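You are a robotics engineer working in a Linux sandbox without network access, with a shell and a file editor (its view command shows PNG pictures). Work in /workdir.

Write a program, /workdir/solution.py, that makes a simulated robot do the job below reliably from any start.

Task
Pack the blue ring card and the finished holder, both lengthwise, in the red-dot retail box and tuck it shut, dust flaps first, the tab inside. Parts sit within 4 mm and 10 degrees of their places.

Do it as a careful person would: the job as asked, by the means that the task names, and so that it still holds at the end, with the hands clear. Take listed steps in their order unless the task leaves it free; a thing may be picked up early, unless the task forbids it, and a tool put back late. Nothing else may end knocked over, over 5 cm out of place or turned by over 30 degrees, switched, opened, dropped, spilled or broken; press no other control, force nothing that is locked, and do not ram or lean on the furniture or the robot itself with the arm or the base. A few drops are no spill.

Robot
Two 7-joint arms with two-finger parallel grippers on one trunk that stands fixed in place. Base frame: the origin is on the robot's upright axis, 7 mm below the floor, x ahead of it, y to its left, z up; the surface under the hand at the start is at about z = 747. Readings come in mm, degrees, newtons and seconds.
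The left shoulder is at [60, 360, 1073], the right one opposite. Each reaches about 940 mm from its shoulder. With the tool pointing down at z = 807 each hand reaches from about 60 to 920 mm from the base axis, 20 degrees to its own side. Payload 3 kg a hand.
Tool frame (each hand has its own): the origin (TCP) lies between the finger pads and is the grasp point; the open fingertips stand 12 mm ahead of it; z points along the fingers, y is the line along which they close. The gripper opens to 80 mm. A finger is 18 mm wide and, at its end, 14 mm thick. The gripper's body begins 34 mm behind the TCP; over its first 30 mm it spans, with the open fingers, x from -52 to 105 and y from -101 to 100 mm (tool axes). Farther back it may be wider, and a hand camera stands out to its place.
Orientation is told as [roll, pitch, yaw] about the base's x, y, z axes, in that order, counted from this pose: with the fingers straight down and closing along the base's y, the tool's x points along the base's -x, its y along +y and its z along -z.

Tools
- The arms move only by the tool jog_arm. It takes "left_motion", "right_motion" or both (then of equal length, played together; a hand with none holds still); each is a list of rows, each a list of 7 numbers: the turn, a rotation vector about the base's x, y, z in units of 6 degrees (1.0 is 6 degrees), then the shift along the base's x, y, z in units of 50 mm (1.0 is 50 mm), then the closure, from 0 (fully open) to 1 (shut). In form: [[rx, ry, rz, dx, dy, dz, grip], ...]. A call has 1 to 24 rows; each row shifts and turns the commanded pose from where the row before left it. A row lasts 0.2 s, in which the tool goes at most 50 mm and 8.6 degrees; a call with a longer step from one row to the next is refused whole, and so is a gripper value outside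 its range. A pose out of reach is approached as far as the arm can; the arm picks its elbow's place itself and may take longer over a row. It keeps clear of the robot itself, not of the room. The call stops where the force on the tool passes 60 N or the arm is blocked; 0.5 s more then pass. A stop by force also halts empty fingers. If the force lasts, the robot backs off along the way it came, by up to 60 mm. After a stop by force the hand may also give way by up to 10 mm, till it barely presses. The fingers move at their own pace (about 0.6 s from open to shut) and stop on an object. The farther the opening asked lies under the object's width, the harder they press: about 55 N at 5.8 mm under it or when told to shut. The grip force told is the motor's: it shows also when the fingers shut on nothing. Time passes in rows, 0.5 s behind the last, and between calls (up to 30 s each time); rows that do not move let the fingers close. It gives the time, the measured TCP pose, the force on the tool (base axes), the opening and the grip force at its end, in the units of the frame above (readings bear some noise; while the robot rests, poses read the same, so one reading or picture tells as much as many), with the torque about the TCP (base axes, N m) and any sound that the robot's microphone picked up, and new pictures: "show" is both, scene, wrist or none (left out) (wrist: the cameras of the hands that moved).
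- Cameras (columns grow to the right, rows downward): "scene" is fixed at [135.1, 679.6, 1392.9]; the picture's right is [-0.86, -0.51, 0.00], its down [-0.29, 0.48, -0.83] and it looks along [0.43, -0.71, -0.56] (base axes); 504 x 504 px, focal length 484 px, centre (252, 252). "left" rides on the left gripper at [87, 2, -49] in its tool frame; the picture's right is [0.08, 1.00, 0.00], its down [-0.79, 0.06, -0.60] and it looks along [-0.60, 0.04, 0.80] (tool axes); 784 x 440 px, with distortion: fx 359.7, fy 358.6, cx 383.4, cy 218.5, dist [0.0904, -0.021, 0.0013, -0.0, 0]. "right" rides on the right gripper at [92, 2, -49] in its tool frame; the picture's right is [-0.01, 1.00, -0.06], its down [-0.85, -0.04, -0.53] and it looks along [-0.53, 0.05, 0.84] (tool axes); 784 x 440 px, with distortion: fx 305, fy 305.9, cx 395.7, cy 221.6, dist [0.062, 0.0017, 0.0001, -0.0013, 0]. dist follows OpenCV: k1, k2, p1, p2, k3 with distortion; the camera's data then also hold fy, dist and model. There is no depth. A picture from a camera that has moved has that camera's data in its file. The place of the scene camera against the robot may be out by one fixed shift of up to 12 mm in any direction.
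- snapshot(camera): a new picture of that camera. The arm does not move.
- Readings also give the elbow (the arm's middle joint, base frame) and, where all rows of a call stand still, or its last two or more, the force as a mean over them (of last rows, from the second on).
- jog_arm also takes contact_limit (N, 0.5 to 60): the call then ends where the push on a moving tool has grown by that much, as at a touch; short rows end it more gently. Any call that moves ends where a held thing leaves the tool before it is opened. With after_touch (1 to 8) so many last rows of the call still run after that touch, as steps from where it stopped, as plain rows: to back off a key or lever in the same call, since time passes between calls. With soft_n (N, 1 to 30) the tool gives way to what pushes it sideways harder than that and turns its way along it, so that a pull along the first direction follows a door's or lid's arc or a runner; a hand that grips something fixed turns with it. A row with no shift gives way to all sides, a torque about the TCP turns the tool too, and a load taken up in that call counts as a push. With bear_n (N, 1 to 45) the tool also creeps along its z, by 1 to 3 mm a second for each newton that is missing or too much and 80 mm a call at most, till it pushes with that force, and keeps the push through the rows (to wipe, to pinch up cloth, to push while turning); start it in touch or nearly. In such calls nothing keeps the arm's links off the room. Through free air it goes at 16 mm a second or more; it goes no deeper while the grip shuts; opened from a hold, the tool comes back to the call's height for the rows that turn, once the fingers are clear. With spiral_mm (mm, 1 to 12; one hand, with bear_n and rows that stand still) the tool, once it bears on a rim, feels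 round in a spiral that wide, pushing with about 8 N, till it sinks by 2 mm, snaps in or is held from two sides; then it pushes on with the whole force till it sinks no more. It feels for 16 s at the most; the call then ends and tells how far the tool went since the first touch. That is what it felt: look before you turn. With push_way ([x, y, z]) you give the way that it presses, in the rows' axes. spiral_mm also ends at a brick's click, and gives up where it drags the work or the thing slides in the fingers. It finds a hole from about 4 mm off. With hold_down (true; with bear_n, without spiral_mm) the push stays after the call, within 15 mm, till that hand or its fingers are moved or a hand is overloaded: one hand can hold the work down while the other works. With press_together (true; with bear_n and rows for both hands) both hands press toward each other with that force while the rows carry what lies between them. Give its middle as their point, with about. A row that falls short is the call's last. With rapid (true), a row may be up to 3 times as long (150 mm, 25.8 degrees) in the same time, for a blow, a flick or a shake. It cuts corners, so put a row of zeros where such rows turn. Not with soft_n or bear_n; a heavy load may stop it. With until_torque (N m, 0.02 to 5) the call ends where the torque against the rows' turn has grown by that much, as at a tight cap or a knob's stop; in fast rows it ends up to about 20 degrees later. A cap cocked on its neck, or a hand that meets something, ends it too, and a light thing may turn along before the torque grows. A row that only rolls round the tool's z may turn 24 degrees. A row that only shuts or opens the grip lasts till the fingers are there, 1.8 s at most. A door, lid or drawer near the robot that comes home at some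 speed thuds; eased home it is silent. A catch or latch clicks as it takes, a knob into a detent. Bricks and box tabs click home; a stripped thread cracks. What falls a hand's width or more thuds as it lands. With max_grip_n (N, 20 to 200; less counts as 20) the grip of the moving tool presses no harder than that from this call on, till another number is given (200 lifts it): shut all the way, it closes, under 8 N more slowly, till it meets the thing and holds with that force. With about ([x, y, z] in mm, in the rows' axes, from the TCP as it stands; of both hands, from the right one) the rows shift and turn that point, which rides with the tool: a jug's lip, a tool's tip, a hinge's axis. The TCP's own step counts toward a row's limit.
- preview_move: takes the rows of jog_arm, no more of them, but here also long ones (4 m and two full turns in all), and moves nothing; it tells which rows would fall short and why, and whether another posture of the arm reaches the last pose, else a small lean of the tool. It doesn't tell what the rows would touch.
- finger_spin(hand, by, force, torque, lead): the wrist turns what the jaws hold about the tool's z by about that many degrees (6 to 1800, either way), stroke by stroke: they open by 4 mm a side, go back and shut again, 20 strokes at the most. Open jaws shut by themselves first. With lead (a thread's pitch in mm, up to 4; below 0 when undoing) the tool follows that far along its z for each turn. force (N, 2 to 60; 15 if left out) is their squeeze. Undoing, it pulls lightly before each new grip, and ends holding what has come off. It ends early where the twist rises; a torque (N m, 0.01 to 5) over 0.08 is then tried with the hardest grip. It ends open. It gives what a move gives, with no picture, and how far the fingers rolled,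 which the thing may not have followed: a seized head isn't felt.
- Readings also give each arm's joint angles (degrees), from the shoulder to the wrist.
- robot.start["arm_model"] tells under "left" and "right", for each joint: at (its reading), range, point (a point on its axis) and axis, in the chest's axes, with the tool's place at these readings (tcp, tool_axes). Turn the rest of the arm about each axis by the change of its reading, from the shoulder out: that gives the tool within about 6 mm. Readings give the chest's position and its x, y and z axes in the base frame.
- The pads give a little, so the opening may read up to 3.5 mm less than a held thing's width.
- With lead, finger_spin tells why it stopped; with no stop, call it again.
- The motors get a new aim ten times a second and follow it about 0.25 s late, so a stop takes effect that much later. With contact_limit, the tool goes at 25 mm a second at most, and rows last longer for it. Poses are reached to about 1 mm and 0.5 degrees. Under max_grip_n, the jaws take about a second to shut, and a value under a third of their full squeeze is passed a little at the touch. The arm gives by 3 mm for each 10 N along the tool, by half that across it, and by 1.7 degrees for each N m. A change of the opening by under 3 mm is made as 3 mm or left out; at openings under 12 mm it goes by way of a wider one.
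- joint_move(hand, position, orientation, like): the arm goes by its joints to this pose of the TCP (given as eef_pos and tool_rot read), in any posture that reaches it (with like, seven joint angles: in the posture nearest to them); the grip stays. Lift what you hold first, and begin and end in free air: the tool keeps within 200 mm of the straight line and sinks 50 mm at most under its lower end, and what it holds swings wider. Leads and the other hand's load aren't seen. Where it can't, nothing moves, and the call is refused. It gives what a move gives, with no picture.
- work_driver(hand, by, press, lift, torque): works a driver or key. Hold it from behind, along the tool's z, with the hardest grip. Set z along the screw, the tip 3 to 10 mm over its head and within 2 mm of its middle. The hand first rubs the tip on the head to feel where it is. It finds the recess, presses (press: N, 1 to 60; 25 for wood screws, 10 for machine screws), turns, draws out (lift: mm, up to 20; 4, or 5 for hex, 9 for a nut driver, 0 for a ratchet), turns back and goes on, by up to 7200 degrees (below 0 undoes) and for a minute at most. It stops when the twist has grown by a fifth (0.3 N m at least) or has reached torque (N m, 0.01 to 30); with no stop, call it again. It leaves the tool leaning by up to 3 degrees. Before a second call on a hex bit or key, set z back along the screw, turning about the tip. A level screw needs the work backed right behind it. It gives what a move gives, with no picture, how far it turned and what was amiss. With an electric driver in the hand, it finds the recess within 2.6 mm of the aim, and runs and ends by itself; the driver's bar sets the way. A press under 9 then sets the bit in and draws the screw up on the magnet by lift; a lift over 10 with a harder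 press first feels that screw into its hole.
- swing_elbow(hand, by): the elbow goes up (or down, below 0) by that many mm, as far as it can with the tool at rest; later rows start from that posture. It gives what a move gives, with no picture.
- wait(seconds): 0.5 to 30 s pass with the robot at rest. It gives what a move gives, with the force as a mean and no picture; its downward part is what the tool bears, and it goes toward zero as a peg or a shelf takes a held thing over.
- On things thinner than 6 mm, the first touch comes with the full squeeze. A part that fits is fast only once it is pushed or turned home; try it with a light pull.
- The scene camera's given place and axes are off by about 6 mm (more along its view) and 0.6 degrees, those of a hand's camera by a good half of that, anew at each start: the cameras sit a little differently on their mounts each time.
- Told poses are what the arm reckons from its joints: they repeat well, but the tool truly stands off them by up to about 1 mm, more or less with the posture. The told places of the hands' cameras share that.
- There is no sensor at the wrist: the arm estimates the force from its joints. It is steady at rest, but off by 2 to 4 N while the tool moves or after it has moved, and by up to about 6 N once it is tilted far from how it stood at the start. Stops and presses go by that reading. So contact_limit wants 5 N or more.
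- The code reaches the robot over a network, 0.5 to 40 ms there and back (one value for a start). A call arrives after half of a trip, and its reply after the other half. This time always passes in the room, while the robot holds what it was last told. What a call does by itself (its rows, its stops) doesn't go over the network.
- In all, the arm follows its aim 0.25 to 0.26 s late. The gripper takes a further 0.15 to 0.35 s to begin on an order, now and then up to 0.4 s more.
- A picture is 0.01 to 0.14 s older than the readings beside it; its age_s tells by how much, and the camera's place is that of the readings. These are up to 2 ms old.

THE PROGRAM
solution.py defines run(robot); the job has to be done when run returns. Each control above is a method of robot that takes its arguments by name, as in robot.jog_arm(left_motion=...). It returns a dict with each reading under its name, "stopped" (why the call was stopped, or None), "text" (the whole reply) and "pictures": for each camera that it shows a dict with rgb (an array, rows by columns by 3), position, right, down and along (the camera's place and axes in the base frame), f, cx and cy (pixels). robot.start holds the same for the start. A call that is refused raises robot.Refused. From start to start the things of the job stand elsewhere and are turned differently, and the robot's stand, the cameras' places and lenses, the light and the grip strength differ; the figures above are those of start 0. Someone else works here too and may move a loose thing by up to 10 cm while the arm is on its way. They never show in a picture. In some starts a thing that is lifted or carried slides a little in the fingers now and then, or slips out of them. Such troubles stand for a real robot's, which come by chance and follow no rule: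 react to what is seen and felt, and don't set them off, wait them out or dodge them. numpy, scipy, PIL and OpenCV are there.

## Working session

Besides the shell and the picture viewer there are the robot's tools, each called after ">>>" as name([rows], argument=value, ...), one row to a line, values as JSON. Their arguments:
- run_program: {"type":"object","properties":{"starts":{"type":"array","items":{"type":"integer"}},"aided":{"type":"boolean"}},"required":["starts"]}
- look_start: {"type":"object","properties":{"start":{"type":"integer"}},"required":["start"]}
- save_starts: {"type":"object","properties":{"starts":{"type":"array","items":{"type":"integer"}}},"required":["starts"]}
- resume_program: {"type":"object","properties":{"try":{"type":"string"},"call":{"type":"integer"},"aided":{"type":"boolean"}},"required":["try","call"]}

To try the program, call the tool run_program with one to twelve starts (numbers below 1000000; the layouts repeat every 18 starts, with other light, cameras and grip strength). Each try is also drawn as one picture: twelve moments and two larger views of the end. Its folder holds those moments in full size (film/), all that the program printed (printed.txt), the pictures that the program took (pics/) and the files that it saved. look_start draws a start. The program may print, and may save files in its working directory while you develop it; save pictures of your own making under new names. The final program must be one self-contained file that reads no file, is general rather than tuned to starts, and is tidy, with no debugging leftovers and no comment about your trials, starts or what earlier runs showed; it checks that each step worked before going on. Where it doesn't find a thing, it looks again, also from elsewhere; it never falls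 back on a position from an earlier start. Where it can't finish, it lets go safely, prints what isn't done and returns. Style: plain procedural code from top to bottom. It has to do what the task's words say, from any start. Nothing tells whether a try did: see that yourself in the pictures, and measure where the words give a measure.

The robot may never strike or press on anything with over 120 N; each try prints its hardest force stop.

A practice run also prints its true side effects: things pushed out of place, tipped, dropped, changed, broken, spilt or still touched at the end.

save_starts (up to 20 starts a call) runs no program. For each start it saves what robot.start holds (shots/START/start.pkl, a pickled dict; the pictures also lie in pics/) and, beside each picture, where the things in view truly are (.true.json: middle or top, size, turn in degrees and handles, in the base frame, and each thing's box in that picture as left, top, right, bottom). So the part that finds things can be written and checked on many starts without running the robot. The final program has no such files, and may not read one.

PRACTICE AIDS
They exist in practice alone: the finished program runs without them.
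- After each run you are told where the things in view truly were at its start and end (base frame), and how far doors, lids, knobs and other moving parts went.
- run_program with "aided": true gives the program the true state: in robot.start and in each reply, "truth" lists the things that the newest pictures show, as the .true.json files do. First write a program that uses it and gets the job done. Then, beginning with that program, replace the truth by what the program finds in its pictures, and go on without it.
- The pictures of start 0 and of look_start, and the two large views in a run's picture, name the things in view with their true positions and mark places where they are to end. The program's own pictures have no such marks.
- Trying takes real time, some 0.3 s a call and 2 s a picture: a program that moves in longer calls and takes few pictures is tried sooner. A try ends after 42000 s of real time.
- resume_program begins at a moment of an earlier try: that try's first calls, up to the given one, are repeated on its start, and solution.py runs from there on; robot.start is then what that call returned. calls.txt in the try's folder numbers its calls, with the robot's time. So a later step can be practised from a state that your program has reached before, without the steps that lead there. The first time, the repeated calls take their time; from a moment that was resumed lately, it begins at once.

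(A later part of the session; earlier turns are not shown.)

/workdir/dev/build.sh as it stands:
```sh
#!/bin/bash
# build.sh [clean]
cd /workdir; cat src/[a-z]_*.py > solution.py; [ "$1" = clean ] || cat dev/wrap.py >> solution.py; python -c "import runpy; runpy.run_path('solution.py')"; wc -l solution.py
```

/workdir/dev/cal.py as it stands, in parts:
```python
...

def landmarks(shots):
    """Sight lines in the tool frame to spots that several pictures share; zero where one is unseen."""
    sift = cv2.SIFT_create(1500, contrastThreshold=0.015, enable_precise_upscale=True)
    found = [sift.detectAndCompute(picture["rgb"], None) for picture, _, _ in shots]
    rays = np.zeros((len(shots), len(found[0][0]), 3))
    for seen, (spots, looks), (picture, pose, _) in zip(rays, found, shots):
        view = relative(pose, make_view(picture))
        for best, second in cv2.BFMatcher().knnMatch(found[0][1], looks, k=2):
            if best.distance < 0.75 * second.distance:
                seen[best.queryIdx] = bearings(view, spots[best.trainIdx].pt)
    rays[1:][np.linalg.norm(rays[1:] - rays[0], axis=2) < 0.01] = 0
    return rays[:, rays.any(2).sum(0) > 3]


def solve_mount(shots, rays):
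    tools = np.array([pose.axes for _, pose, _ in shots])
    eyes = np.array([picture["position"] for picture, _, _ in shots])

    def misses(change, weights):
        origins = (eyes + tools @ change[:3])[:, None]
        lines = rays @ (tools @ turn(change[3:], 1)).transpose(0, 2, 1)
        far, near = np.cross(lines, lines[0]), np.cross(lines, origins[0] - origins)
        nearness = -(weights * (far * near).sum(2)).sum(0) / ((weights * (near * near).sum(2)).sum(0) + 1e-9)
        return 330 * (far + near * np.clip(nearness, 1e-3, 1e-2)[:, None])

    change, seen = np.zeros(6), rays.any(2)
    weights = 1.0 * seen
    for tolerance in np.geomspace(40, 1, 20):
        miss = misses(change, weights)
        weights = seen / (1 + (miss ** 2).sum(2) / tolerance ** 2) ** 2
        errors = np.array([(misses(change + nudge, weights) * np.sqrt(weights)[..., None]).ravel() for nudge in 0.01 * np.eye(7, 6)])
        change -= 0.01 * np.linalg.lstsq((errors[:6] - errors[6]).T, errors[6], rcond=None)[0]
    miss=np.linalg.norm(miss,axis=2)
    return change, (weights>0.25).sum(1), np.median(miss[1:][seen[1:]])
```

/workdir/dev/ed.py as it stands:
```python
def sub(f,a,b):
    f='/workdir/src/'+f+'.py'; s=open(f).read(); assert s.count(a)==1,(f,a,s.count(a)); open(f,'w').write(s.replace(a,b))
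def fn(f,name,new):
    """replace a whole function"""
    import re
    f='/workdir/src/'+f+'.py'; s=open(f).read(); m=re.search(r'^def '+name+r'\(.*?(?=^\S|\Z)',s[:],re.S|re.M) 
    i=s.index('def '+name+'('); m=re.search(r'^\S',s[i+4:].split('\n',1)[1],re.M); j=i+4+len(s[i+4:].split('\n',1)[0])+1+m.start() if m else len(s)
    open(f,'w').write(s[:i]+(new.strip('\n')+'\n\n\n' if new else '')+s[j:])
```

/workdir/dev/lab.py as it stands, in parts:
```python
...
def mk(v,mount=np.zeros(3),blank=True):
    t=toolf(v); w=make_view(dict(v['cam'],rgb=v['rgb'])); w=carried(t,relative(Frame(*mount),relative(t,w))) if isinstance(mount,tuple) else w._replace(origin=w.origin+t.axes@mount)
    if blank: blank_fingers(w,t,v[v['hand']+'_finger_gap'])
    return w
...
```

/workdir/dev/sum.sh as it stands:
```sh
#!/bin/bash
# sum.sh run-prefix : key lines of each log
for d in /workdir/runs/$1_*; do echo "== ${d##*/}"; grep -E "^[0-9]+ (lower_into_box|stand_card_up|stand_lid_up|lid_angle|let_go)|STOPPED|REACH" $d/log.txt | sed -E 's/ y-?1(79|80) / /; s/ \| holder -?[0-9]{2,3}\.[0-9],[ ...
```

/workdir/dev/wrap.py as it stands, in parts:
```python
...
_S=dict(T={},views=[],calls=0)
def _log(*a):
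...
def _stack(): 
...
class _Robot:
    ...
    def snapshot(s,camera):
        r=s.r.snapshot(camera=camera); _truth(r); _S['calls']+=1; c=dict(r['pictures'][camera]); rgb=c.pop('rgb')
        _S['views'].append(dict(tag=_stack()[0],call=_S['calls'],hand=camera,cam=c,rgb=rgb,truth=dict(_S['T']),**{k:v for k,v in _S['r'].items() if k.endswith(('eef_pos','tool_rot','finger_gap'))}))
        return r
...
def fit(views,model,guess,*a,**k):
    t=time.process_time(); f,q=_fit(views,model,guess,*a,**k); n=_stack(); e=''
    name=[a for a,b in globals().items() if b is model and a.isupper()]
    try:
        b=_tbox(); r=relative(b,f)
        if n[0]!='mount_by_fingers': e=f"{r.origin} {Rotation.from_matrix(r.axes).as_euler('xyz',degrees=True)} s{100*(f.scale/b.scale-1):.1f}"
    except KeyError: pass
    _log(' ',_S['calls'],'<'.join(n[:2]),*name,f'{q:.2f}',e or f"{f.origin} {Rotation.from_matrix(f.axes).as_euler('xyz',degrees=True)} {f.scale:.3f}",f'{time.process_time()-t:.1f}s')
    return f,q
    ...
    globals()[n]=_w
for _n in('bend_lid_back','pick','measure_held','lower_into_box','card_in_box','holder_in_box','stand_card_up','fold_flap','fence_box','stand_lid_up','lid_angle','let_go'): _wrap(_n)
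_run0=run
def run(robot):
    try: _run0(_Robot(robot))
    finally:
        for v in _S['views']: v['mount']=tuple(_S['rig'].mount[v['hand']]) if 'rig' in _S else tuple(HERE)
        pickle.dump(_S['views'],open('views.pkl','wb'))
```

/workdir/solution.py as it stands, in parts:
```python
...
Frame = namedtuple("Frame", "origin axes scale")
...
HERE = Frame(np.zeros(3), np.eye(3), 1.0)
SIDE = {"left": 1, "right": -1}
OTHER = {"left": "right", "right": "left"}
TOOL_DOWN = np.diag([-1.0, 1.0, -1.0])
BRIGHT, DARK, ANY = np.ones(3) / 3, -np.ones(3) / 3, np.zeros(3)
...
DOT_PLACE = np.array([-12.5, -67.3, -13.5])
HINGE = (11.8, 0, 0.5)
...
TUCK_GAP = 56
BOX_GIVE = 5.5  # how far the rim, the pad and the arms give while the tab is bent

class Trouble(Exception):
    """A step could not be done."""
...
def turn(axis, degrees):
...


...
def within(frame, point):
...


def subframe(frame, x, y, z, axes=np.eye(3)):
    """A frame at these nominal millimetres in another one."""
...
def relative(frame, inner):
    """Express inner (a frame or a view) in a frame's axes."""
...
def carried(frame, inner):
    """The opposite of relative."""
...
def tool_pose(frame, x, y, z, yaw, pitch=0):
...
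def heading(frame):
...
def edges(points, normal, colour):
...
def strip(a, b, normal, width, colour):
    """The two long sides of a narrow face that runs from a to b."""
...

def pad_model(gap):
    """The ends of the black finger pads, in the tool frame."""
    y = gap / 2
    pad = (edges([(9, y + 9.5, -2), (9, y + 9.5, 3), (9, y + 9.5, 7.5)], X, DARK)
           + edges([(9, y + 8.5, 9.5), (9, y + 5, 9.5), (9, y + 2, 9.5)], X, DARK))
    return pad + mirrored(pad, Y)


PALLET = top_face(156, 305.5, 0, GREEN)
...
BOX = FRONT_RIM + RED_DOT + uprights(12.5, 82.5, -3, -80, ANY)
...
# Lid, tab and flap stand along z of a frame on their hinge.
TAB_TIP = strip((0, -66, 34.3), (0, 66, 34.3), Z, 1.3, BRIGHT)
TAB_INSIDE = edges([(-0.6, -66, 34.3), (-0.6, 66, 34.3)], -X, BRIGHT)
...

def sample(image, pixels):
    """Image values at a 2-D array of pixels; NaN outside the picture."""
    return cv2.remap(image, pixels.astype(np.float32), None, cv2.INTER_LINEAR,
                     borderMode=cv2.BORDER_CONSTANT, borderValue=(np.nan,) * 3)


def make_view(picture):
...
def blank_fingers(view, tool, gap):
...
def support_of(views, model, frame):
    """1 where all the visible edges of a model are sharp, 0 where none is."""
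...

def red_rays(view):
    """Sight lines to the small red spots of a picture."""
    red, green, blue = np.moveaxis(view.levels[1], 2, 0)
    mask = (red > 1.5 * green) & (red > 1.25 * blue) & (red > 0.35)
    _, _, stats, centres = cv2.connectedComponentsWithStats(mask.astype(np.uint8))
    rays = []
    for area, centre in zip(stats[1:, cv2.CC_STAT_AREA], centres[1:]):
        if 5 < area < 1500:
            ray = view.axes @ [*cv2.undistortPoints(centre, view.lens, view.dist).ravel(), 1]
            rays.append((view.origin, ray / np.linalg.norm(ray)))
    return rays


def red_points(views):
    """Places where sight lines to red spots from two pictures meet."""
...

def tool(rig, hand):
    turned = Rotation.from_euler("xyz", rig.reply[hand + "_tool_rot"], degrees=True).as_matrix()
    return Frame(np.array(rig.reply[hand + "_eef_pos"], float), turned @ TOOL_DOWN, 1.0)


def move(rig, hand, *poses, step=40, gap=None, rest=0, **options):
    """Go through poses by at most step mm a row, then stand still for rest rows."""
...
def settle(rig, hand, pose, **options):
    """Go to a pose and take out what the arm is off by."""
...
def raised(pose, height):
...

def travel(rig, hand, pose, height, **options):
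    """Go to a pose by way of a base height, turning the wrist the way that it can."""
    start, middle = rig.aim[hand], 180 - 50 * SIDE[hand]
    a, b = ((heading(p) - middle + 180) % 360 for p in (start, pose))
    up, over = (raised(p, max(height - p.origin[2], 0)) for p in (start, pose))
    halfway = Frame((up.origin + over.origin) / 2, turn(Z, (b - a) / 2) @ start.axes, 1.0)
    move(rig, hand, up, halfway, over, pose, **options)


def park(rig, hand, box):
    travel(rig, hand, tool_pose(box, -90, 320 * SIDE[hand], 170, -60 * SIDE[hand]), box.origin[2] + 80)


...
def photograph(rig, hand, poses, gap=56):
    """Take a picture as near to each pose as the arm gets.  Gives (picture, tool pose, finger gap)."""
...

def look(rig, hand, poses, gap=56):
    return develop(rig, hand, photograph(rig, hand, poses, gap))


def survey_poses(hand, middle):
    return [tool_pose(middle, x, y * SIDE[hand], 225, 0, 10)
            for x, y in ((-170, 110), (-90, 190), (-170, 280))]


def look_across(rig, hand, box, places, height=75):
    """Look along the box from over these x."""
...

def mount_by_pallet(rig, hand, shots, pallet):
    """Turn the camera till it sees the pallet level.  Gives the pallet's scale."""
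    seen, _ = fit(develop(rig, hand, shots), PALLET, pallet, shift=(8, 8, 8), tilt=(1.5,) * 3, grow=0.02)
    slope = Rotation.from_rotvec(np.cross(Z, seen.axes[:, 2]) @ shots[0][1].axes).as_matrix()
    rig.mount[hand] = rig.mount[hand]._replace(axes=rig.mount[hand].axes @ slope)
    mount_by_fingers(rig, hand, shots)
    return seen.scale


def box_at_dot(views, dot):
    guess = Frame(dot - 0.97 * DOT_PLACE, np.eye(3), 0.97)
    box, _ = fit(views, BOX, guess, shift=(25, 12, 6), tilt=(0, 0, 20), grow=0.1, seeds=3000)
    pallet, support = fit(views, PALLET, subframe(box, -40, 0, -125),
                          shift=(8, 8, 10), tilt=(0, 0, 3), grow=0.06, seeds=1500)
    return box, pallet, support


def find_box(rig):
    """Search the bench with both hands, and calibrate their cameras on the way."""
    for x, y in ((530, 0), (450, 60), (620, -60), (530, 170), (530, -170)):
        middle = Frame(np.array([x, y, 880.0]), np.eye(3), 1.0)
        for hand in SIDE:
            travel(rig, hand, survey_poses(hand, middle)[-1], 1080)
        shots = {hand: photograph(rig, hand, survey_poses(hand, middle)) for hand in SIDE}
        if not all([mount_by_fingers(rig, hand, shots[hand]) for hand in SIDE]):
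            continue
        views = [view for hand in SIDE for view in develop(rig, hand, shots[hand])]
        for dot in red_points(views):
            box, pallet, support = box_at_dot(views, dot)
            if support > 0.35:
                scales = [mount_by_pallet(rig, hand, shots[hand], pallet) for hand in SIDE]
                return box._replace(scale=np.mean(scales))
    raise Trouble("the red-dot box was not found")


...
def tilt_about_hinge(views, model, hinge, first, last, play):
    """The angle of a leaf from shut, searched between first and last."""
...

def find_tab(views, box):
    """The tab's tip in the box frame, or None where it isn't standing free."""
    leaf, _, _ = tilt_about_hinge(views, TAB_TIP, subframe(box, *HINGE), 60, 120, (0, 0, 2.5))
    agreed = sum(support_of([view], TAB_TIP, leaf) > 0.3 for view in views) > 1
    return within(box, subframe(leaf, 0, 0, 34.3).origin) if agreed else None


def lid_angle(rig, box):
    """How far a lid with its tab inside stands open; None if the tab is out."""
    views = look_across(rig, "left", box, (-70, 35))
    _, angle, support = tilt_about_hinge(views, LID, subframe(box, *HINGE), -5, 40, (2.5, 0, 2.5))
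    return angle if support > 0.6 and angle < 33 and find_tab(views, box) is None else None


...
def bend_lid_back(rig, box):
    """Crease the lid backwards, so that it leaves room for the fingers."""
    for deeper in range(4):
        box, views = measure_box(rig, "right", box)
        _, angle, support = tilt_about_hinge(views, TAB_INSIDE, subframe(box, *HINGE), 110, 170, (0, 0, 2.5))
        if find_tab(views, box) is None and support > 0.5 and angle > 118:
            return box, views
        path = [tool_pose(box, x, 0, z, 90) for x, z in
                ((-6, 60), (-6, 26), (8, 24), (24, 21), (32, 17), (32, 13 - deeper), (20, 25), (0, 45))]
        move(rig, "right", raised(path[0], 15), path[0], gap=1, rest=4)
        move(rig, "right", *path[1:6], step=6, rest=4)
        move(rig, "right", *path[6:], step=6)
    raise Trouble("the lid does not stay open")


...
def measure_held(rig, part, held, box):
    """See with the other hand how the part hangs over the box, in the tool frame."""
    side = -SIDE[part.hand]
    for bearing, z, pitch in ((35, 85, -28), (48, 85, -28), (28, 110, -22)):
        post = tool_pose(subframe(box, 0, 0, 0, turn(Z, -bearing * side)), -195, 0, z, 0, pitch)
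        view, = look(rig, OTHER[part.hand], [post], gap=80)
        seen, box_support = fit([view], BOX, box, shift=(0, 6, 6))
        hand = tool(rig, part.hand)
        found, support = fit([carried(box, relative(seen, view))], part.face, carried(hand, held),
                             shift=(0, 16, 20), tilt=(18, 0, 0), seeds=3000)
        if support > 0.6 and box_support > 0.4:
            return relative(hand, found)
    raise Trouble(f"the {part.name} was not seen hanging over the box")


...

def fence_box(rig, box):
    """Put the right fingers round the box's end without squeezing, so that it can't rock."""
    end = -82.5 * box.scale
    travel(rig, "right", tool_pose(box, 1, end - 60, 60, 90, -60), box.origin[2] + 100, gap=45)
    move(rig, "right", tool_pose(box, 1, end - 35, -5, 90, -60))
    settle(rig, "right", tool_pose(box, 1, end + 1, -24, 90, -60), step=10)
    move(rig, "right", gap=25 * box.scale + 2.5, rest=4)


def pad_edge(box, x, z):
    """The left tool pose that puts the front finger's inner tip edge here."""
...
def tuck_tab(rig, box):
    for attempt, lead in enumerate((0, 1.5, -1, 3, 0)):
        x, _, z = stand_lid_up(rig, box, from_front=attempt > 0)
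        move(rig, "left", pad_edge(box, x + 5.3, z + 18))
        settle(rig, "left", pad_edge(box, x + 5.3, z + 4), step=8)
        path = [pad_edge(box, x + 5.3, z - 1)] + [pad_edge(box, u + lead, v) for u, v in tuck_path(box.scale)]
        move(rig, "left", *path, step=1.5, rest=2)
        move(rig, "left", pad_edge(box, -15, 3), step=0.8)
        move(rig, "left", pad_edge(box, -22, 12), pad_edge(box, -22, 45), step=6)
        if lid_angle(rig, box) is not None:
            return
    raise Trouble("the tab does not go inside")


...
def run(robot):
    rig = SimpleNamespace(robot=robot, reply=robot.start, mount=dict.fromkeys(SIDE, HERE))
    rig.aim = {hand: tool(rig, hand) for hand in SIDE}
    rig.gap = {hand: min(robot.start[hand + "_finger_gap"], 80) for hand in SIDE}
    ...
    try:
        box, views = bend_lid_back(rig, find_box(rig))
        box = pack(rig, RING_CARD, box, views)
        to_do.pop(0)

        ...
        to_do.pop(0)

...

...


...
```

```bash
cd /workdir && python - <<'E'
exec(open('/workdir/dev/ed.py').read())
fn('b_models','pad_model','')
sub('b_models','TAB_TIP = strip((0, -66, 34.3), (0, 66, 34.3), Z, 1.3, BRIGHT)','TAB_TIP = edges([(-0.6, 66, 34.3), (-0.6, -50, 34.3)], Z, BRIGHT)')
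fn('c_fit','red_rays','''
def red_rays(view):
    """Sight lines to the small red spots of a picture."""
    red, green, blue = np.moveaxis(view.levels[1], 2, 0)
    mask = (red > 1.5 * green) & (red > 1.25 * blue) & (red > 0.35)
    _, _, stats, centres = cv2.connectedComponentsWithStats(mask.astype(np.uint8))
    return [(view.origin, sight_line(view, centre))
            for area, centre in zip(stats[1:, cv2.CC_STAT_AREA], centres[1:]) if 5 < area < 1500]
''')
sub('c_fit','def sample(','''def sight_line(view, pixel):
    ray = view.axes @ [*cv2.undistortPoints(np.array(pixel, float), view.lens, view.dist).ravel(), 1]
    return ray / np.linalg.norm(ray)


def sample(''')
fn('e_find','mount_by_fingers','''
def landmarks(shots):
    """Sight lines in the tool frame to spots that several pictures share; zero where one is unseen."""
    sift = cv2.SIFT_create(1500, contrastThreshold=0.015, enable_precise_upscale=True)
    features = [sift.detectAndCompute(picture["rgb"], None) for picture, _, _ in shots]
    rays = np.zeros((len(shots), len(features[0][0]), 3))
    for seen, (spots, looks), (picture, pose, _) in zip(rays, features, shots):
        if min(len(seen), len(spots)) < 2:
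            continue
        view = relative(pose, make_view(picture))
        for best, second in cv2.BFMatcher().knnMatch(features[0][1], looks, k=2):
            if best.distance < 0.75 * second.distance:
                seen[best.queryIdx] = sight_line(view, spots[best.trainIdx].pt)
    on_fingers = np.linalg.norm(rays[1:] - rays[0], axis=2) < 0.01
    rays[1:][on_fingers] = 0
    return rays[:, rays.any(2).sum(0) > 3]


def solve_mount(shots):
    """The correction to a camera's told place that makes its sight lines meet; None if they don't."""
    rays = landmarks(shots)
    tools = np.array([pose.axes for _, pose, _ in shots])
    eyes = np.array([picture["position"] for picture, _, _ in shots])

    def misses(change, weights):
        origins = (eyes + tools @ change[:3])[:, None]
        lines = rays @ (tools @ turn(change[3:], 1)).transpose(0, 2, 1)
        far, near = np.cross(lines, lines[0]), np.cross(lines, origins[0] - origins)
        nearness = -(weights * far * near).sum((0, 2)) / ((weights * near ** 2).sum((0, 2)) + 1e-9)
        return far + near * np.clip(nearness, 1 / 1000, 1 / 100)[:, None]

    change, seen = np.zeros(6), rays.any(2, keepdims=True)
    weights = 1.0 * seen
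    for tolerance in np.geomspace(0.12, 0.003, 20):
        weights = seen / (1 + (misses(change, weights) ** 2).sum(2, keepdims=True) / tolerance ** 2) ** 2
        errors = np.array([(misses(change + nudge, weights) * np.sqrt(weights)).ravel()
                           for nudge in 0.01 * np.eye(7, 6)])
        change -= 0.01 * np.linalg.lstsq((errors[:6] - errors[6]).T, errors[6], rcond=None)[0]
    if ((weights > 0.25).sum((1, 2)) < 8).sum() > 2 or np.linalg.norm(change) > 25:
        return None
    eye, axes = within(shots[0][1], eyes[0]), turn(change[3:], 1)
    return Frame(eye + change[:3] - axes @ eye, axes, 1.0)
''')
fn('e_find','mount_by_pallet','''
def calibrate(rig, hand):
    """Find how the camera truly sits on the hand, by shifting it and turning it about itself."""
    picture = rig.robot.start["pictures"][hand]
    camera = relative(tool(rig.robot.start, hand), make_view(picture))
    camera = Frame(camera.origin, camera.axes, 1.0)
    steps = [((0, 0, 0), X, 0), ((80, 0, 0), Y, -10), ((-80, 0, 0), Y, 10), ((0, -60, 0), X, 0),
             ((0, 0, -70), X, 0)]
    steps += [((0, 0, 0), axis, way * angle) for axis, angle in ((Y, 33), (Z, 45), (X, 20)) for way in (1, -1)]
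    for x, y in ((-45, 30), (10, -10), (-70, 90)):
        eye = carried(tool_pose(BENCH, x, y * SIDE[hand], 160, 0, -4), camera)
        poses = [carried(subframe(eye, *shift, turn(axis, angle)), relative(camera, HERE))
                 for shift, axis, angle in steps]
        rig.mount[hand] = solve_mount(photograph(rig, hand, poses, gap=80))
        if rig.mount[hand] is not None:
            return
    raise Trouble(f"the {hand} camera could not be calibrated")
''')
fn('e_find','box_at_dot','')
fn('e_find','find_box','''
def find_box(rig):
    """Search the bench with both hands for a red-dotted box on the green pallet, which gives the scale."""
    for x, y in ((0, 0), (-80, 60), (90, -60), (0, 170), (0, -170)):
        middle = subframe(BENCH, x, y, 0)
        for hand in SIDE:
            park(rig, hand, middle)
        views = [view for hand in SIDE for view in look(rig, hand, survey_poses(hand, middle))]
        for dot in red_points(views):
            box, _ = fit(views, BOX, Frame(dot - 0.97 * DOT_PLACE, np.eye(3), 0.97),
                         shift=(25, 12, 6), tilt=(0, 0, 20), grow=0.1, seeds=3000)
            pallet, support = fit(views, PALLET, subframe(box, -40, 0, -125),
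                                  shift=(8, 8, 10), tilt=(0, 0, 3), grow=0.06, seeds=1500)
            if support > 0.55:
                return box._replace(scale=pallet.scale)
    raise Trouble("the red-dot box was not found")
''')
fn('e_find','find_tab','''
def find_tab(rig, box):
    """The tab's tip in the box frame; None unless the lid stands more or less upright."""
    views = look_across(rig, "left", box, (-70, 0, 45))
    leaf, _, _ = tilt_about_hinge(views, TAB_TIP, subframe(box, *HINGE), 40, 120, (0, 0, 2.5))
    if min(support_of([view], TAB_TIP, leaf) for view in views) < 0.55:
        return None
    return within(box, subframe(leaf, 0, 0, 33.7).origin)
''')
sub('e_find','support > 0.6 and angle < 33 and find_tab(views, box) is None','support > 0.8 and angle < 33')
sub('f_job','if find_tab(views, box) is None and support > 0.5 and angle > 118','if support > 0.75 and angle > 118')
sub('a_head','SIDE = ','BENCH = Frame(np.array([530.0, 0.0, 880.0]), np.eye(3), 1.0)  # where the search begins\nSIDE = ')
fn('d_move','tool','''
def tool(reply, hand):
    turned = Rotation.from_euler("xyz", reply[hand + "_tool_rot"], degrees=True).as_matrix()
    return Frame(np.array(reply[hand + "_eef_pos"], float), turned @ TOOL_DOWN, 1.0)
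''')
fn('d_move','travel','''
def travel(rig, hand, pose, height, **options):
    """Go to a pose by way of a base height, turning the wrist the way that it can."""
    start, middle = rig.aim[hand], 180 - 50 * SIDE[hand]
    a, b = ((heading(p) - middle + 180) % 360 for p in (start, pose))
    up, over = (raised(p, max(height - p.origin[2], 0)) for p in (start, pose))
    upright = min(turn(Z, (b - a) / 2) @ start.axes, turn(Z, (a - b) / 2) @ pose.axes,
                  key=lambda axes: axes[2, 2])
    move(rig, hand, up, Frame((up.origin + over.origin) / 2, upright, 1.0), over, pose, **options)
''')
fn('d_move','develop','')
fn('d_move','look','''
def look(rig, hand, poses, gap=56):
    """Views from the camera's true place, without the hand's own fingers."""
    views = []
    for picture, pose, opening in photograph(rig, hand, poses, gap):
        views.append(carried(pose, carried(rig.mount[hand], relative(pose, make_view(picture)))))
        blank_fingers(views[-1], pose, opening)
    return views
''')
fn('f_job','fence_box','''
def fence_box(rig, box):
    """Put the right fingers round the box's end without squeezing, so that it can't rock."""
    end = -82.5 * box.scale
    path = [tool_pose(box, -0.4, end + y, z, 90, -60) for y, z in ((-60, 60), (-35, -5), (1, -24))]
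    travel(rig, "right", path[0], box.origin[2] + 100, gap=45)
    move(rig, "right", path[1])
    settle(rig, "right", path[2], step=10)
    move(rig, "right", gap=25 * box.scale + 2, rest=4)
''')
fn('f_job','stand_lid_up','''
def stand_lid_up(rig, box, tip):
    """Bring the lid upright with the insides of the fingers.  Gives the tab's new tip."""
    for further in range(5):
        if tip is None or tip[0] > 20:
            path = ((-8, 50), (-8, 18), (7.5 - 1.5 * further - TUCK_GAP, 18), (-33, 18), (-33, 50))
        elif tip[0] < 3:
            path = ((-20, 50), (-20, 18), (13 + 4 * further, 18), (-8, 18), (-8, 50))
        else:
            return tip
        path = [pad_edge(box, x, z) for x, z in path]
        travel(rig, "left", path[0], path[0].origin[2], gap=TUCK_GAP)
        move(rig, "left", *path[1:], step=4)
        tip = find_tab(rig, box)
    raise Trouble("the lid does not stand upright")
''')
sub('f_job','stand_lid_up(rig, box, from_front=attempt > 0)','stand_lid_up(rig, box, find_tab(rig, box) if attempt else None)')
sub('f_job','mount=dict.fromkeys(SIDE, HERE))','mount={})')
sub('f_job','''        box, views = bend_lid_back(rig, find_box(rig))
''','''        for hand in SIDE:
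            park(rig, OTHER[hand], BENCH)
            calibrate(rig, hand)
        box = find_box(rig)
        park(rig, "left", box)
        box, views = bend_lid_back(rig, box)
''')
sub('f_job','((35, 85, -28), (48, 85, -28), (28, 110, -22))','((33, 88, -26), (48, 88, -26), (28, 115, -18))')
sub('f_job','-195, 0, z','-188, 0, z')
sub('d_move','tool_pose(box, -90, 320 * SIDE[hand], 170, -60 * SIDE[hand])','tool_pose(box, -70, 340 * SIDE[hand], 170, -50 * SIDE[hand])')
sub('a_head','BOX_GIVE = 5.5','BOX_GIVE = 5.0')
E
sed -i 's/tool(rig, /tool(rig.reply, /g' src/*.py
sed -i 's/carried(t,relative(Frame(\*mount),relative(t,w)))/carried(t,carried(Frame(*mount),relative(t,w)))/' dev/lab.py
python - <<'E'
s=open('/workdir/dev/wrap.py').read()
s=s.replace("def run(robot):\n","def _vary(robot): pass\ndef run(robot):\n    _vary(robot)\n").replace("tuple(_S['rig'].mount[v['hand']]) if","tuple(_S['rig'].mount.get(v['hand']) or HERE) if").replace("for _n in('bend","for _n in('calibrate','bend")
s=s.replace("_S['views'].append(","_stack()[0]!='calibrate' and _S['views'].append(")
open('/workdir/dev/wrap.py','w').write(s)
E
dev/build.sh; cat >> solution.py <<'E'
def _vary(robot):
    global BOX_GIVE
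    BOX_GIVE=(3.5,5,6.5)[int(robot.start['left_eef_pos'][0]*10)%3]; _log('0 let_go give',BOX_GIVE)
E
```

```text
908 solution.py
```

>>> run_program(starts=[30,31,32,33,35,36], aided=true)

```text
start 30: the program ran to its end; ended at 526 s after 408 calls; force stops 0; side effects: none; picture: runs/024_start30/film.png
truly, at the start (base frame, mm): ring card middle [394.0, -194.0, 792.0], turned 92.0 degrees; finished holder middle [395.0, 196.0, 768.0], turned 162.0 degrees; red-dot retail box right dust flap middle [489.0, -69.0, 875.0], turned to 92.0 degrees (shut 0.0, open 90.0); red-dot retail box tuck tab middle [499.0, 13.0, 895.0], turned to 20.0 degrees (shut 90.0, open 22.0); red-dot retail box lid middle [499.0, 13.0, 878.0], turned to 100.0 degrees (shut 0.0, open 110.0); red-dot retail box left dust flap middle [483.0, 93.0, 875.0], turned to 92.0 degrees (shut 0.0, open 90.0); red-dot retail box middle [485.0, 12.0, 805.0], turned -88.0 degrees; green-sealed box middle [559.0, 448.0, 798.0], turned -91.0 degrees; red-sealed box middle [617.0, 445.0, 798.0], turned -91.0 degrees; packing pallet middle [446.0, 11.0, 757.0], turned -88.0 degrees; blue-sealed box middle [675.0, 446.0, 798.0], turned -91.0 degrees; retail box leaflet middle [753.0, 39.0, 864.0], turned -92.0 degrees; orange-sealed box middle [733.0, 442.0, 798.0], turned -91.0 degrees; ribbed foam stand middle [646.0, 446.0, 748.0], turned -91.0 degrees
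truly, at the end (base frame, mm): finished holder middle [393.0, 197.0, 768.0], turned 162.0 degrees; red-dot retail box right dust flap middle [488.0, -60.0, 866.0], turned to 0.9 degrees (shut 0.0, open 90.0); red-dot retail box lid middle [486.0, 12.0, 867.0], turned to -0.0 degrees (shut 0.0, open 110.0); red-dot retail box tuck tab middle [475.0, 12.0, 861.0], turned to 87.9 degrees (shut 90.0, open 22.0); red-dot retail box middle [485.0, 12.0, 805.0], turned -88.0 degrees; packing pallet middle [446.0, 11.0, 757.0], turned -88.0 degrees; retail box leaflet middle [753.0, 39.0, 864.0], turned -92.0 degrees
truly, parts that move: red-dot retail box right dust flap turns from 0 (shut) to 90 (open) degrees: 92 at the start, -0 to 92 on the way, 0.9 at the end; red-dot retail box tuck tab turns from 90 (shut) to 22 (open) degrees: 20 at the start, -0 to 112.3 on the way, 87.9 at the end; red-dot retail box lid turns from 0 (shut) to 110 (open) degrees: 100 at the start, -0 to 175 on the way, -0 at the end; red-dot retail box left dust flap turns from 0 (shut) to 90 (open) degrees: 92 at the start, -0 to 92 on the way, 0.9 at the end
Trying again: the holder was not seen hanging over the box.
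Trying again: the holder was not seen hanging over the box.
Trying again: the holder was not seen hanging over the box.
The card and the holder are packed, and the box is tucked shut.

start 31: the program ran to its end; ended at 351 s after 264 calls; force stops 0; side effects: none; picture: runs/024_start31/film.png
truly, at the start (base frame, mm): ring card middle [514.0, -159.0, 793.0], turned 93.0 degrees; finished holder middle [473.0, 236.0, 770.0], turned -172.0 degrees; red-dot retail box right dust flap middle [603.0, -38.0, 872.0], turned to 92.0 degrees (shut 0.0, open 90.0); red-dot retail box left dust flap middle [595.0, 116.0, 872.0], turned to 92.0 degrees (shut 0.0, open 90.0); red-dot retail box tuck tab middle [612.0, 39.0, 891.0], turned to 20.0 degrees (shut 90.0, open 22.0); red-dot retail box lid middle [611.0, 39.0, 874.0], turned to 100.0 degrees (shut 0.0, open 110.0); red-dot retail box middle [599.0, 39.0, 805.0], turned -87.0 degrees; green-sealed box middle [631.0, 544.0, 801.0], turned -102.0 degrees; red-sealed box middle [688.0, 530.0, 801.0], turned -102.0 degrees; packing pallet middle [561.0, 37.0, 759.0], turned -87.0 degrees; blue-sealed box middle [745.0, 520.0, 801.0], turned -102.0 degrees; orange-sealed box middle [801.0, 506.0, 801.0], turned -102.0 degrees; ribbed foam stand middle [716.0, 526.0, 751.0], turned -102.0 degrees; retail box leaflet middle [892.0, 47.0, 867.0], turned -83.0 degrees
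truly, at the end (base frame, mm): ring card middle [604.0, 37.0, 796.0], turned 93.0 degrees; finished holder middle [473.0, 236.0, 770.0], turned -172.0 degrees; red-dot retail box left dust flap middle [594.0, 116.0, 872.0], turned to 91.5 degrees (shut 0.0, open 90.0); red-dot retail box lid middle [616.0, 40.0, 871.0], turned to 138.4 degrees (shut 0.0, open 110.0); red-dot retail box tuck tab middle [628.0, 40.0, 883.0], turned to 11.4 degrees (shut 90.0, open 22.0); red-dot retail box middle [598.0, 39.0, 805.0], turned -87.0 degrees; packing pallet middle [561.0, 37.0, 759.0], turned -87.0 degrees; red-dot retail box right dust flap middle [602.0, -38.0, 872.0], turned to 91.5 degrees (shut 0.0, open 90.0); green-sealed box middle [631.0, 544.0, 801.0], turned -102.0 degrees; red-sealed box middle [688.0, 530.0, 801.0], turned -102.0 degrees; blue-sealed box middle [745.0, 520.0, 801.0], turned -102.0 degrees; ribbed foam stand middle [716.0, 526.0, 751.0], turned -102.0 degrees
truly, parts that move: red-dot retail box right dust flap turns from 0 (shut) to 90 (open) degrees: 92 at the start, 91.5 to 92 on the way, 91.5 at the end; red-dot retail box left dust flap turns from 0 (shut) to 90 (open) degrees: 92 at the start, 91.5 to 92 on the way, 91.5 at the end; red-dot retail box tuck tab turns from 90 (shut) to 22 (open) degrees: 20 at the start, -0 to 20 on the way, 11.4 at the end; red-dot retail box lid turns from 0 (shut) to 110 (open) degrees: 100 at the start, 100 to 175 on the way, 138.4 at the end
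Stopped: the holder could not be gripped. Not done: pack the holder, fold the dust flaps, tuck the box shut.

start 32: the program ran to its end; ended at 401 s after 301 calls; force stops 0; side effects: none; picture: runs/024_start32/film.png
truly, at the start (base frame, mm): ring card middle [446.0, -104.0, 795.0], turned 95.0 degrees; finished holder middle [418.0, 283.0, 770.0], turned 154.0 degrees; red-dot retail box right dust flap middle [534.0, 26.0, 877.0], turned to 92.0 degrees (shut 0.0, open 90.0); red-dot retail box tuck tab middle [541.0, 107.0, 897.0], turned to 20.0 degrees (shut 90.0, open 22.0); red-dot retail box lid middle [540.0, 107.0, 880.0], turned to 100.0 degrees (shut 0.0, open 110.0); red-dot retail box left dust flap middle [520.0, 187.0, 877.0], turned to 92.0 degrees (shut 0.0, open 90.0); red-dot retail box middle [527.0, 106.0, 807.0], turned -85.0 degrees; packing pallet middle [487.0, 103.0, 759.0], turned -85.0 degrees; green-sealed box middle [606.0, 619.0, 800.0], turned -95.0 degrees; red-sealed box middle [664.0, 612.0, 800.0], turned -95.0 degrees; blue-sealed box middle [722.0, 610.0, 800.0], turned -95.0 degrees; retail box leaflet middle [785.0, 213.0, 866.0], turned -75.0 degrees; ribbed foam stand middle [693.0, 612.0, 750.0], turned -95.0 degrees; orange-sealed box middle [779.0, 603.0, 800.0], turned -95.0 degrees
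truly, at the end (base frame, mm): red-dot retail box right dust flap middle [533.0, 34.0, 868.0], turned to 0.9 degrees (shut 0.0, open 90.0); red-dot retail box lid middle [527.0, 106.0, 869.0], turned to -0.0 degrees (shut 0.0, open 110.0); red-dot retail box tuck tab middle [516.0, 105.0, 863.0], turned to 87.9 degrees (shut 90.0, open 22.0); red-dot retail box middle [527.0, 106.0, 807.0], turned -86.0 degrees; packing pallet middle [487.0, 103.0, 759.0], turned -85.0 degrees; retail box leaflet middle [785.0, 213.0, 866.0], turned -75.0 degrees
truly, parts that move: red-dot retail box right dust flap turns from 0 (shut) to 90 (open) degrees: 92 at the start, -0 to 92 on the way, 0.9 at the end; red-dot retail box tuck tab turns from 90 (shut) to 22 (open) degrees: 20 at the start, -0 to 124.9 on the way, 87.9 at the end; red-dot retail box lid turns from 0 (shut) to 110 (open) degrees: 100 at the start, -0 to 175 on the way, -0 at the end; red-dot retail box left dust flap turns from 0 (shut) to 90 (open) degrees: 92 at the start, -0 to 92 on the way, 0.9 at the end
The card and the holder are packed, and the box is tucked shut.

start 33: the program ran to its end; ended at 376 s after 291 calls; force stops 0; side effects: none; picture: runs/024_start33/film.png
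truly, at the start (base frame, mm): ring card middle [369.0, -146.0, 803.0], turned 89.0 degrees; finished holder middle [377.0, 232.0, 783.0], turned -91.0 degrees; orange-sealed box middle [687.0, 454.0, 812.0], turned -124.0 degrees; blue-sealed box middle [640.0, 488.0, 812.0], turned -124.0 degrees; red-sealed box middle [591.0, 519.0, 812.0], turned -124.0 degrees; red-dot retail box right dust flap middle [465.0, -33.0, 881.0], turned to 92.0 degrees (shut 0.0, open 90.0); green-sealed box middle [544.0, 553.0, 812.0], turned -124.0 degrees; red-dot retail box left dust flap middle [468.0, 120.0, 881.0], turned to 92.0 degrees (shut 0.0, open 90.0); red-dot retail box tuck tab middle [480.0, 43.0, 900.0], turned to 20.0 degrees (shut 90.0, open 22.0); ribbed foam stand middle [616.0, 504.0, 763.0], turned -124.0 degrees; red-dot retail box lid middle [479.0, 43.0, 884.0], turned to 100.0 degrees (shut 0.0, open 110.0); retail box leaflet middle [720.0, 114.0, 878.0], turned -92.0 degrees; red-dot retail box middle [466.0, 43.0, 815.0], turned -91.0 degrees; packing pallet middle [429.0, 44.0, 770.0], turned -91.0 degrees
truly, at the end (base frame, mm): red-dot retail box right dust flap middle [465.0, -25.0, 873.0], turned to 0.8 degrees (shut 0.0, open 90.0); red-dot retail box lid middle [467.0, 43.0, 874.0], turned to -0.0 degrees (shut 0.0, open 110.0); red-dot retail box tuck tab middle [456.0, 43.0, 868.0], turned to 87.8 degrees (shut 90.0, open 22.0); red-dot retail box middle [466.0, 43.0, 815.0], turned -92.0 degrees; packing pallet middle [429.0, 44.0, 770.0], turned -91.0 degrees; retail box leaflet middle [720.0, 114.0, 878.0], turned -92.0 degrees
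truly, parts that move: red-dot retail box right dust flap turns from 0 (shut) to 90 (open) degrees: 92 at the start, -0 to 92.2 on the way, 0.8 at the end; red-dot retail box left dust flap turns from 0 (shut) to 90 (open) degrees: 92 at the start, -0 to 92 on the way, 0.8 at the end; red-dot retail box tuck tab turns from 90 (shut) to 22 (open) degrees: 20 at the start, -0 to 113 on the way, 87.8 at the end; red-dot retail box lid turns from 0 (shut) to 110 (open) degrees: 100 at the start, -0 to 175 on the way, -0 at the end
The card and the holder are packed, and the box is tucked shut.

start 35: the program ran to its end; ended at 406 s after 300 calls; force stops 0; side effects: none; picture: runs/024_start35/film.png
truly, at the start (base frame, mm): ring card middle [411.0, -168.0, 804.0], turned 96.0 degrees; finished holder middle [378.0, 210.0, 781.0], turned 46.0 degrees; red-dot retail box right dust flap middle [492.0, -44.0, 882.0], turned to 92.0 degrees (shut 0.0, open 90.0); red-dot retail box tuck tab middle [497.0, 33.0, 901.0], turned to 20.0 degrees (shut 90.0, open 22.0); red-dot retail box lid middle [496.0, 33.0, 885.0], turned to 100.0 degrees (shut 0.0, open 110.0); red-dot retail box left dust flap middle [476.0, 108.0, 882.0], turned to 92.0 degrees (shut 0.0, open 90.0); retail box leaflet middle [757.0, 21.0, 879.0], turned -84.0 degrees; red-dot retail box middle [483.0, 32.0, 816.0], turned -84.0 degrees; red-sealed box middle [545.0, 492.0, 814.0], turned -105.0 degrees; green-sealed box middle [489.0, 509.0, 814.0], turned -105.0 degrees; packing pallet middle [446.0, 28.0, 771.0], turned -84.0 degrees; blue-sealed box middle [601.0, 479.0, 814.0], turned -105.0 degrees; orange-sealed box middle [657.0, 462.0, 814.0], turned -105.0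 degrees; ribbed foam stand middle [573.0, 487.0, 763.0], turned -105.0 degrees
truly, at the end (base frame, mm): finished holder middle [379.0, 209.0, 781.0], turned 47.0 degrees; red-dot retail box right dust flap middle [490.0, -37.0, 874.0], turned to 0.8 degrees (shut 0.0, open 90.0); red-dot retail box lid middle [484.0, 31.0, 875.0], turned to -0.0 degrees (shut 0.0, open 110.0); red-dot retail box tuck tab middle [474.0, 30.0, 869.0], turned to 87.7 degrees (shut 90.0, open 22.0); red-dot retail box middle [483.0, 31.0, 816.0], turned -85.0 degrees; packing pallet middle [446.0, 28.0, 771.0], turned -84.0 degrees; retail box leaflet middle [757.0, 21.0, 879.0], turned -84.0 degrees
truly, parts that move: red-dot retail box right dust flap turns from 0 (shut) to 90 (open) degrees: 92 at the start, -0 to 92 on the way, 0.8 at the end; red-dot retail box tuck tab turns from 90 (shut) to 22 (open) degrees: 20 at the start, -0 to 125 on the way, 87.7 at the end; red-dot retail box lid turns from 0 (shut) to 110 (open) degrees: 100 at the start, -0 to 175 on the way, -0 at the end; red-dot retail box left dust flap turns from 0 (shut) to 90 (open) degrees: 92 at the start, -0 to 92 on the way, 0.8 at the end
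Trying again: the holder was not seen hanging over the box.
The card and the holder are packed, and the box is tucked shut.

start 36: the program ran to its end; ended at 381 s after 288 calls; force stops 0; side effects: none; picture: runs/024_start36/film.png
truly, at the start (base frame, mm): ring card middle [456.0, -157.0, 808.0], turned 90.0 degrees; finished holder middle [442.0, 237.0, 784.0], turned -142.0 degrees; red-dot retail box left dust flap middle [553.0, 126.0, 890.0], turned to 92.0 degrees (shut 0.0, open 90.0); red-dot retail box right dust flap middle [554.0, -35.0, 890.0], turned to 92.0 degrees (shut 0.0, open 90.0); red-dot retail box tuck tab middle [567.0, 45.0, 910.0], turned to 20.0 degrees (shut 90.0, open 22.0); red-dot retail box lid middle [567.0, 45.0, 893.0], turned to 100.0 degrees (shut 0.0, open 110.0); orange-sealed box middle [807.0, 428.0, 814.0], turned -139.0 degrees; blue-sealed box middle [771.0, 473.0, 814.0], turned -139.0 degrees; red-dot retail box middle [553.0, 45.0, 820.0], turned -90.0 degrees; retail box leaflet middle [845.0, 101.0, 879.0], turned -103.0 degrees; red-sealed box middle [731.0, 515.0, 814.0], turned -139.0 degrees; green-sealed box middle [694.0, 560.0, 814.0], turned -139.0 degrees; ribbed foam stand middle [752.0, 495.0, 764.0], turned -139.0 degrees; packing pallet middle [514.0, 45.0, 772.0], turned -90.0 degrees
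truly, at the end (base frame, mm): red-dot retail box right dust flap middle [553.0, -27.0, 881.0], turned to 0.9 degrees (shut 0.0, open 90.0); red-dot retail box lid middle [554.0, 45.0, 882.0], turned to -0.0 degrees (shut 0.0, open 110.0); red-dot retail box tuck tab middle [543.0, 45.0, 876.0], turned to 87.9 degrees (shut 90.0, open 22.0); red-dot retail box middle [553.0, 45.0, 820.0], turned -90.0 degrees; packing pallet middle [514.0, 45.0, 772.0], turned -90.0 degrees; retail box leaflet middle [845.0, 101.0, 879.0], turned -103.0 degrees
truly, parts that move: red-dot retail box left dust flap turns from 0 (shut) to 90 (open) degrees: 92 at the start, -0 to 92 on the way, 0.9 at the end; red-dot retail box right dust flap turns from 0 (shut) to 90 (open) degrees: 92 at the start, -0 to 92 on the way, 0.9 at the end; red-dot retail box tuck tab turns from 90 (shut) to 22 (open) degrees: 20 at the start, -0 to 118.9 on the way, 87.9 at the end; red-dot retail box lid turns from 0 (shut) to 110 (open) degrees: 100 at the start, -0 to 175 on the way, -0 at the end
The card and the holder are packed, and the box is tucked shut.
```

```bash
cd /workdir && dev/sum.sh 024
```

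```text
== 024_start30
0 let_go give 3.5
145 lower_into_box - box t0 | card 6.0,-1.2,-10 t0 h0| L92 R92 lid 140 tab 11
REACH 199 ['measure_held', 'lower_into_box'] ['row 3 (row 3: the arm would meet the other arm; short by 8.0 mm and 3.0 degrees)']
REACH 254 ['measure_held', 'lower_into_box'] ['row 3 (row 3: the arm would meet the other arm; short by 14.0 mm and 6.0 degrees)']
REACH 309 ['measure_held', 'lower_into_box'] ['row 3 (row 3: the arm would meet the other arm; short by 12.0 mm and 5.0 degrees)']
382 stand_lid_up [ 7.  -0.  34.2] box t0 | card 6.0,-1.2,-10 t0 h0| L42 R42 lid 88 tab 17
395 lid_angle 22.2 box t0 | card 6.0,-1.2,-10 t0 y178 h0| L14 R14 lid 24 tab 104
404 lid_angle 0.1 box t0 | card 6.0,-1.2,-10 t0 y178 h0| L1 R1 lid -0 tab 88
408 let_go - box t0 | card 6.0,-1.2,-10 t0 y177 h0| L1 R1 lid -0 tab 88
== 024_start31
0 let_go give 5
145 lower_into_box - box t0 | card 5.9,-2.3,-9 t0 h1| L92 R92 lid 138 tab 11
264 let_go - box t0 | card 5.9,-2.3,-9 t0 h1| L92 R92 lid 138 tab 11
== 024_start32
0 let_go give 5
145 lower_into_box - box t0 | card 6.8,-2.6,-9 t0 h0| L92 R92 lid 139 tab 11
200 lower_into_box - box t0 | card 6.8,-2.6,-9 t0 h0 | holder -2.3,-3.8,-34 t91 y0 h8 | L92 R92 lid 139 tab 12
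275 stand_lid_up [10.1 -0.  34.1] box t0 | card 6.8,-2.6,-9 t0 h0 | holder -2.3,-2.8,-34 t91 y0 h8 | L42 R42 lid 99 tab 31
288 lid_angle 27.3 box t0 | card 5.8,-2.4,-9 t0 h0 | holder -4.2,-2.7,-34 t91 y-1 h8 | L17 R17 lid 29 tab 105
297 lid_angle 0.3 box t0 | card -0.2,-3.0,-10 t7 h0 | holder -5.2,-2.6,-34 t93 y-1 h8 | L1 R1 lid -0 tab 88
301 let_go - box t0 | card -0.2,-3.0,-10 t7 h0 | holder -5.2,-2.6,-34 t93 y-1 h8 | L1 R1 lid -0 tab 88
== 024_start33
0 let_go give 3.5
REACH 138 ['measure_held', 'lower_into_box'] ['row 9 (row 9: joint 4 at its end (1 is at the shoulder); short by 19.0 mm and 4.0 degrees)']
148 lower_into_box - box t0 | card 6.0,-1.9,-9 t0 h-0| L92 R92 lid 138 tab 11
203 lower_into_box - box t0 | card 7.0,-1.9,-9 t0 h-0 | holder -1.9,-3.0,-31 t91 y-1 h7 | L92 R92 lid 138 tab 12
265 stand_lid_up [10.5 -0.  32.9] box t0 | card 7.0,-1.9,-9 t0 h-0 | holder -1.9,-3.0,-31 t91 y-1 h7 | L42 R42 lid 94 tab 14
278 lid_angle 27.5 box t0 | card 7.1,-1.8,-9 t0 h-0 | holder -0.9,-3.0,-31 t91 y-1 h7 | L18 R18 lid 30 tab 105
287 lid_angle -0.6 box t0 | card 7.1,-1.8,-9 t0 h-0 | holder -0.9,-3.0,-32 t90 y0 h7 | L1 R1 lid -0 tab 88
291 let_go - box t0 | card 7.1,-1.8,-9 t0 h-0 | holder -0.9,-3.0,-32 t90 y0 h7 | L1 R1 lid -0 tab 88
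== 024_start35
0 let_go give 6.5
145 lower_into_box - box t0 | card 6.0,-0.6,-9 t1 h1| L92 R92 lid 138 tab 11
274 stand_lid_up [14.7 -0.  32.9] box t0 | card 7.0,-0.8,-9 t0 h1| L42 R42 lid 102 tab 19
287 lid_angle 18.4 box t0 | card 6.0,-0.5,-9 t0 h1| L12 R12 lid 20 tab 102
296 lid_angle 0.9 box t0 | card 6.0,-0.5,-9 t0 h1| L1 R1 lid -0 tab 88
300 let_go - box t0 | card 6.0,-0.5,-9 t0 h1| L1 R1 lid -0 tab 88
== 024_start36
0 let_go give 3.5
145 lower_into_box - box t0 | card 6.0,-1.0,-9 t0 h1| L92 R92 lid 140 tab 11
200 lower_into_box - box t0 | card 6.0,-1.0,-9 t0 h1 | holder -2.0,-1.0,-33 t91 y1 h8 | L92 R92 lid 140 tab 11
262 stand_lid_up [10.  -0.  34.6] box t0 | card 6.0,-1.0,-9 t0 h1 | holder -2.0,-1.0,-33 t91 y1 h8 | L42 R42 lid 92 tab 14
275 lid_angle 19.8 box t0 | card 6.0,-1.0,-9 t0 h1 | holder -2.0,-1.0,-33 t91 y0 h8 | L12 R12 lid 22 tab 103
284 lid_angle 0.9 box t0 | card 6.0,-1.0,-9 t0 h1 | holder -2.0,-1.0,-33 t91 y0 h8 | L1 R1 lid -0 tab 88
288 let_go - box t0 | card 6.0,-1.0,-9 t0 h1 | holder -2.0,-1.0,-33 t91 y0 h8 | L1 R1 lid -0 tab 88
```

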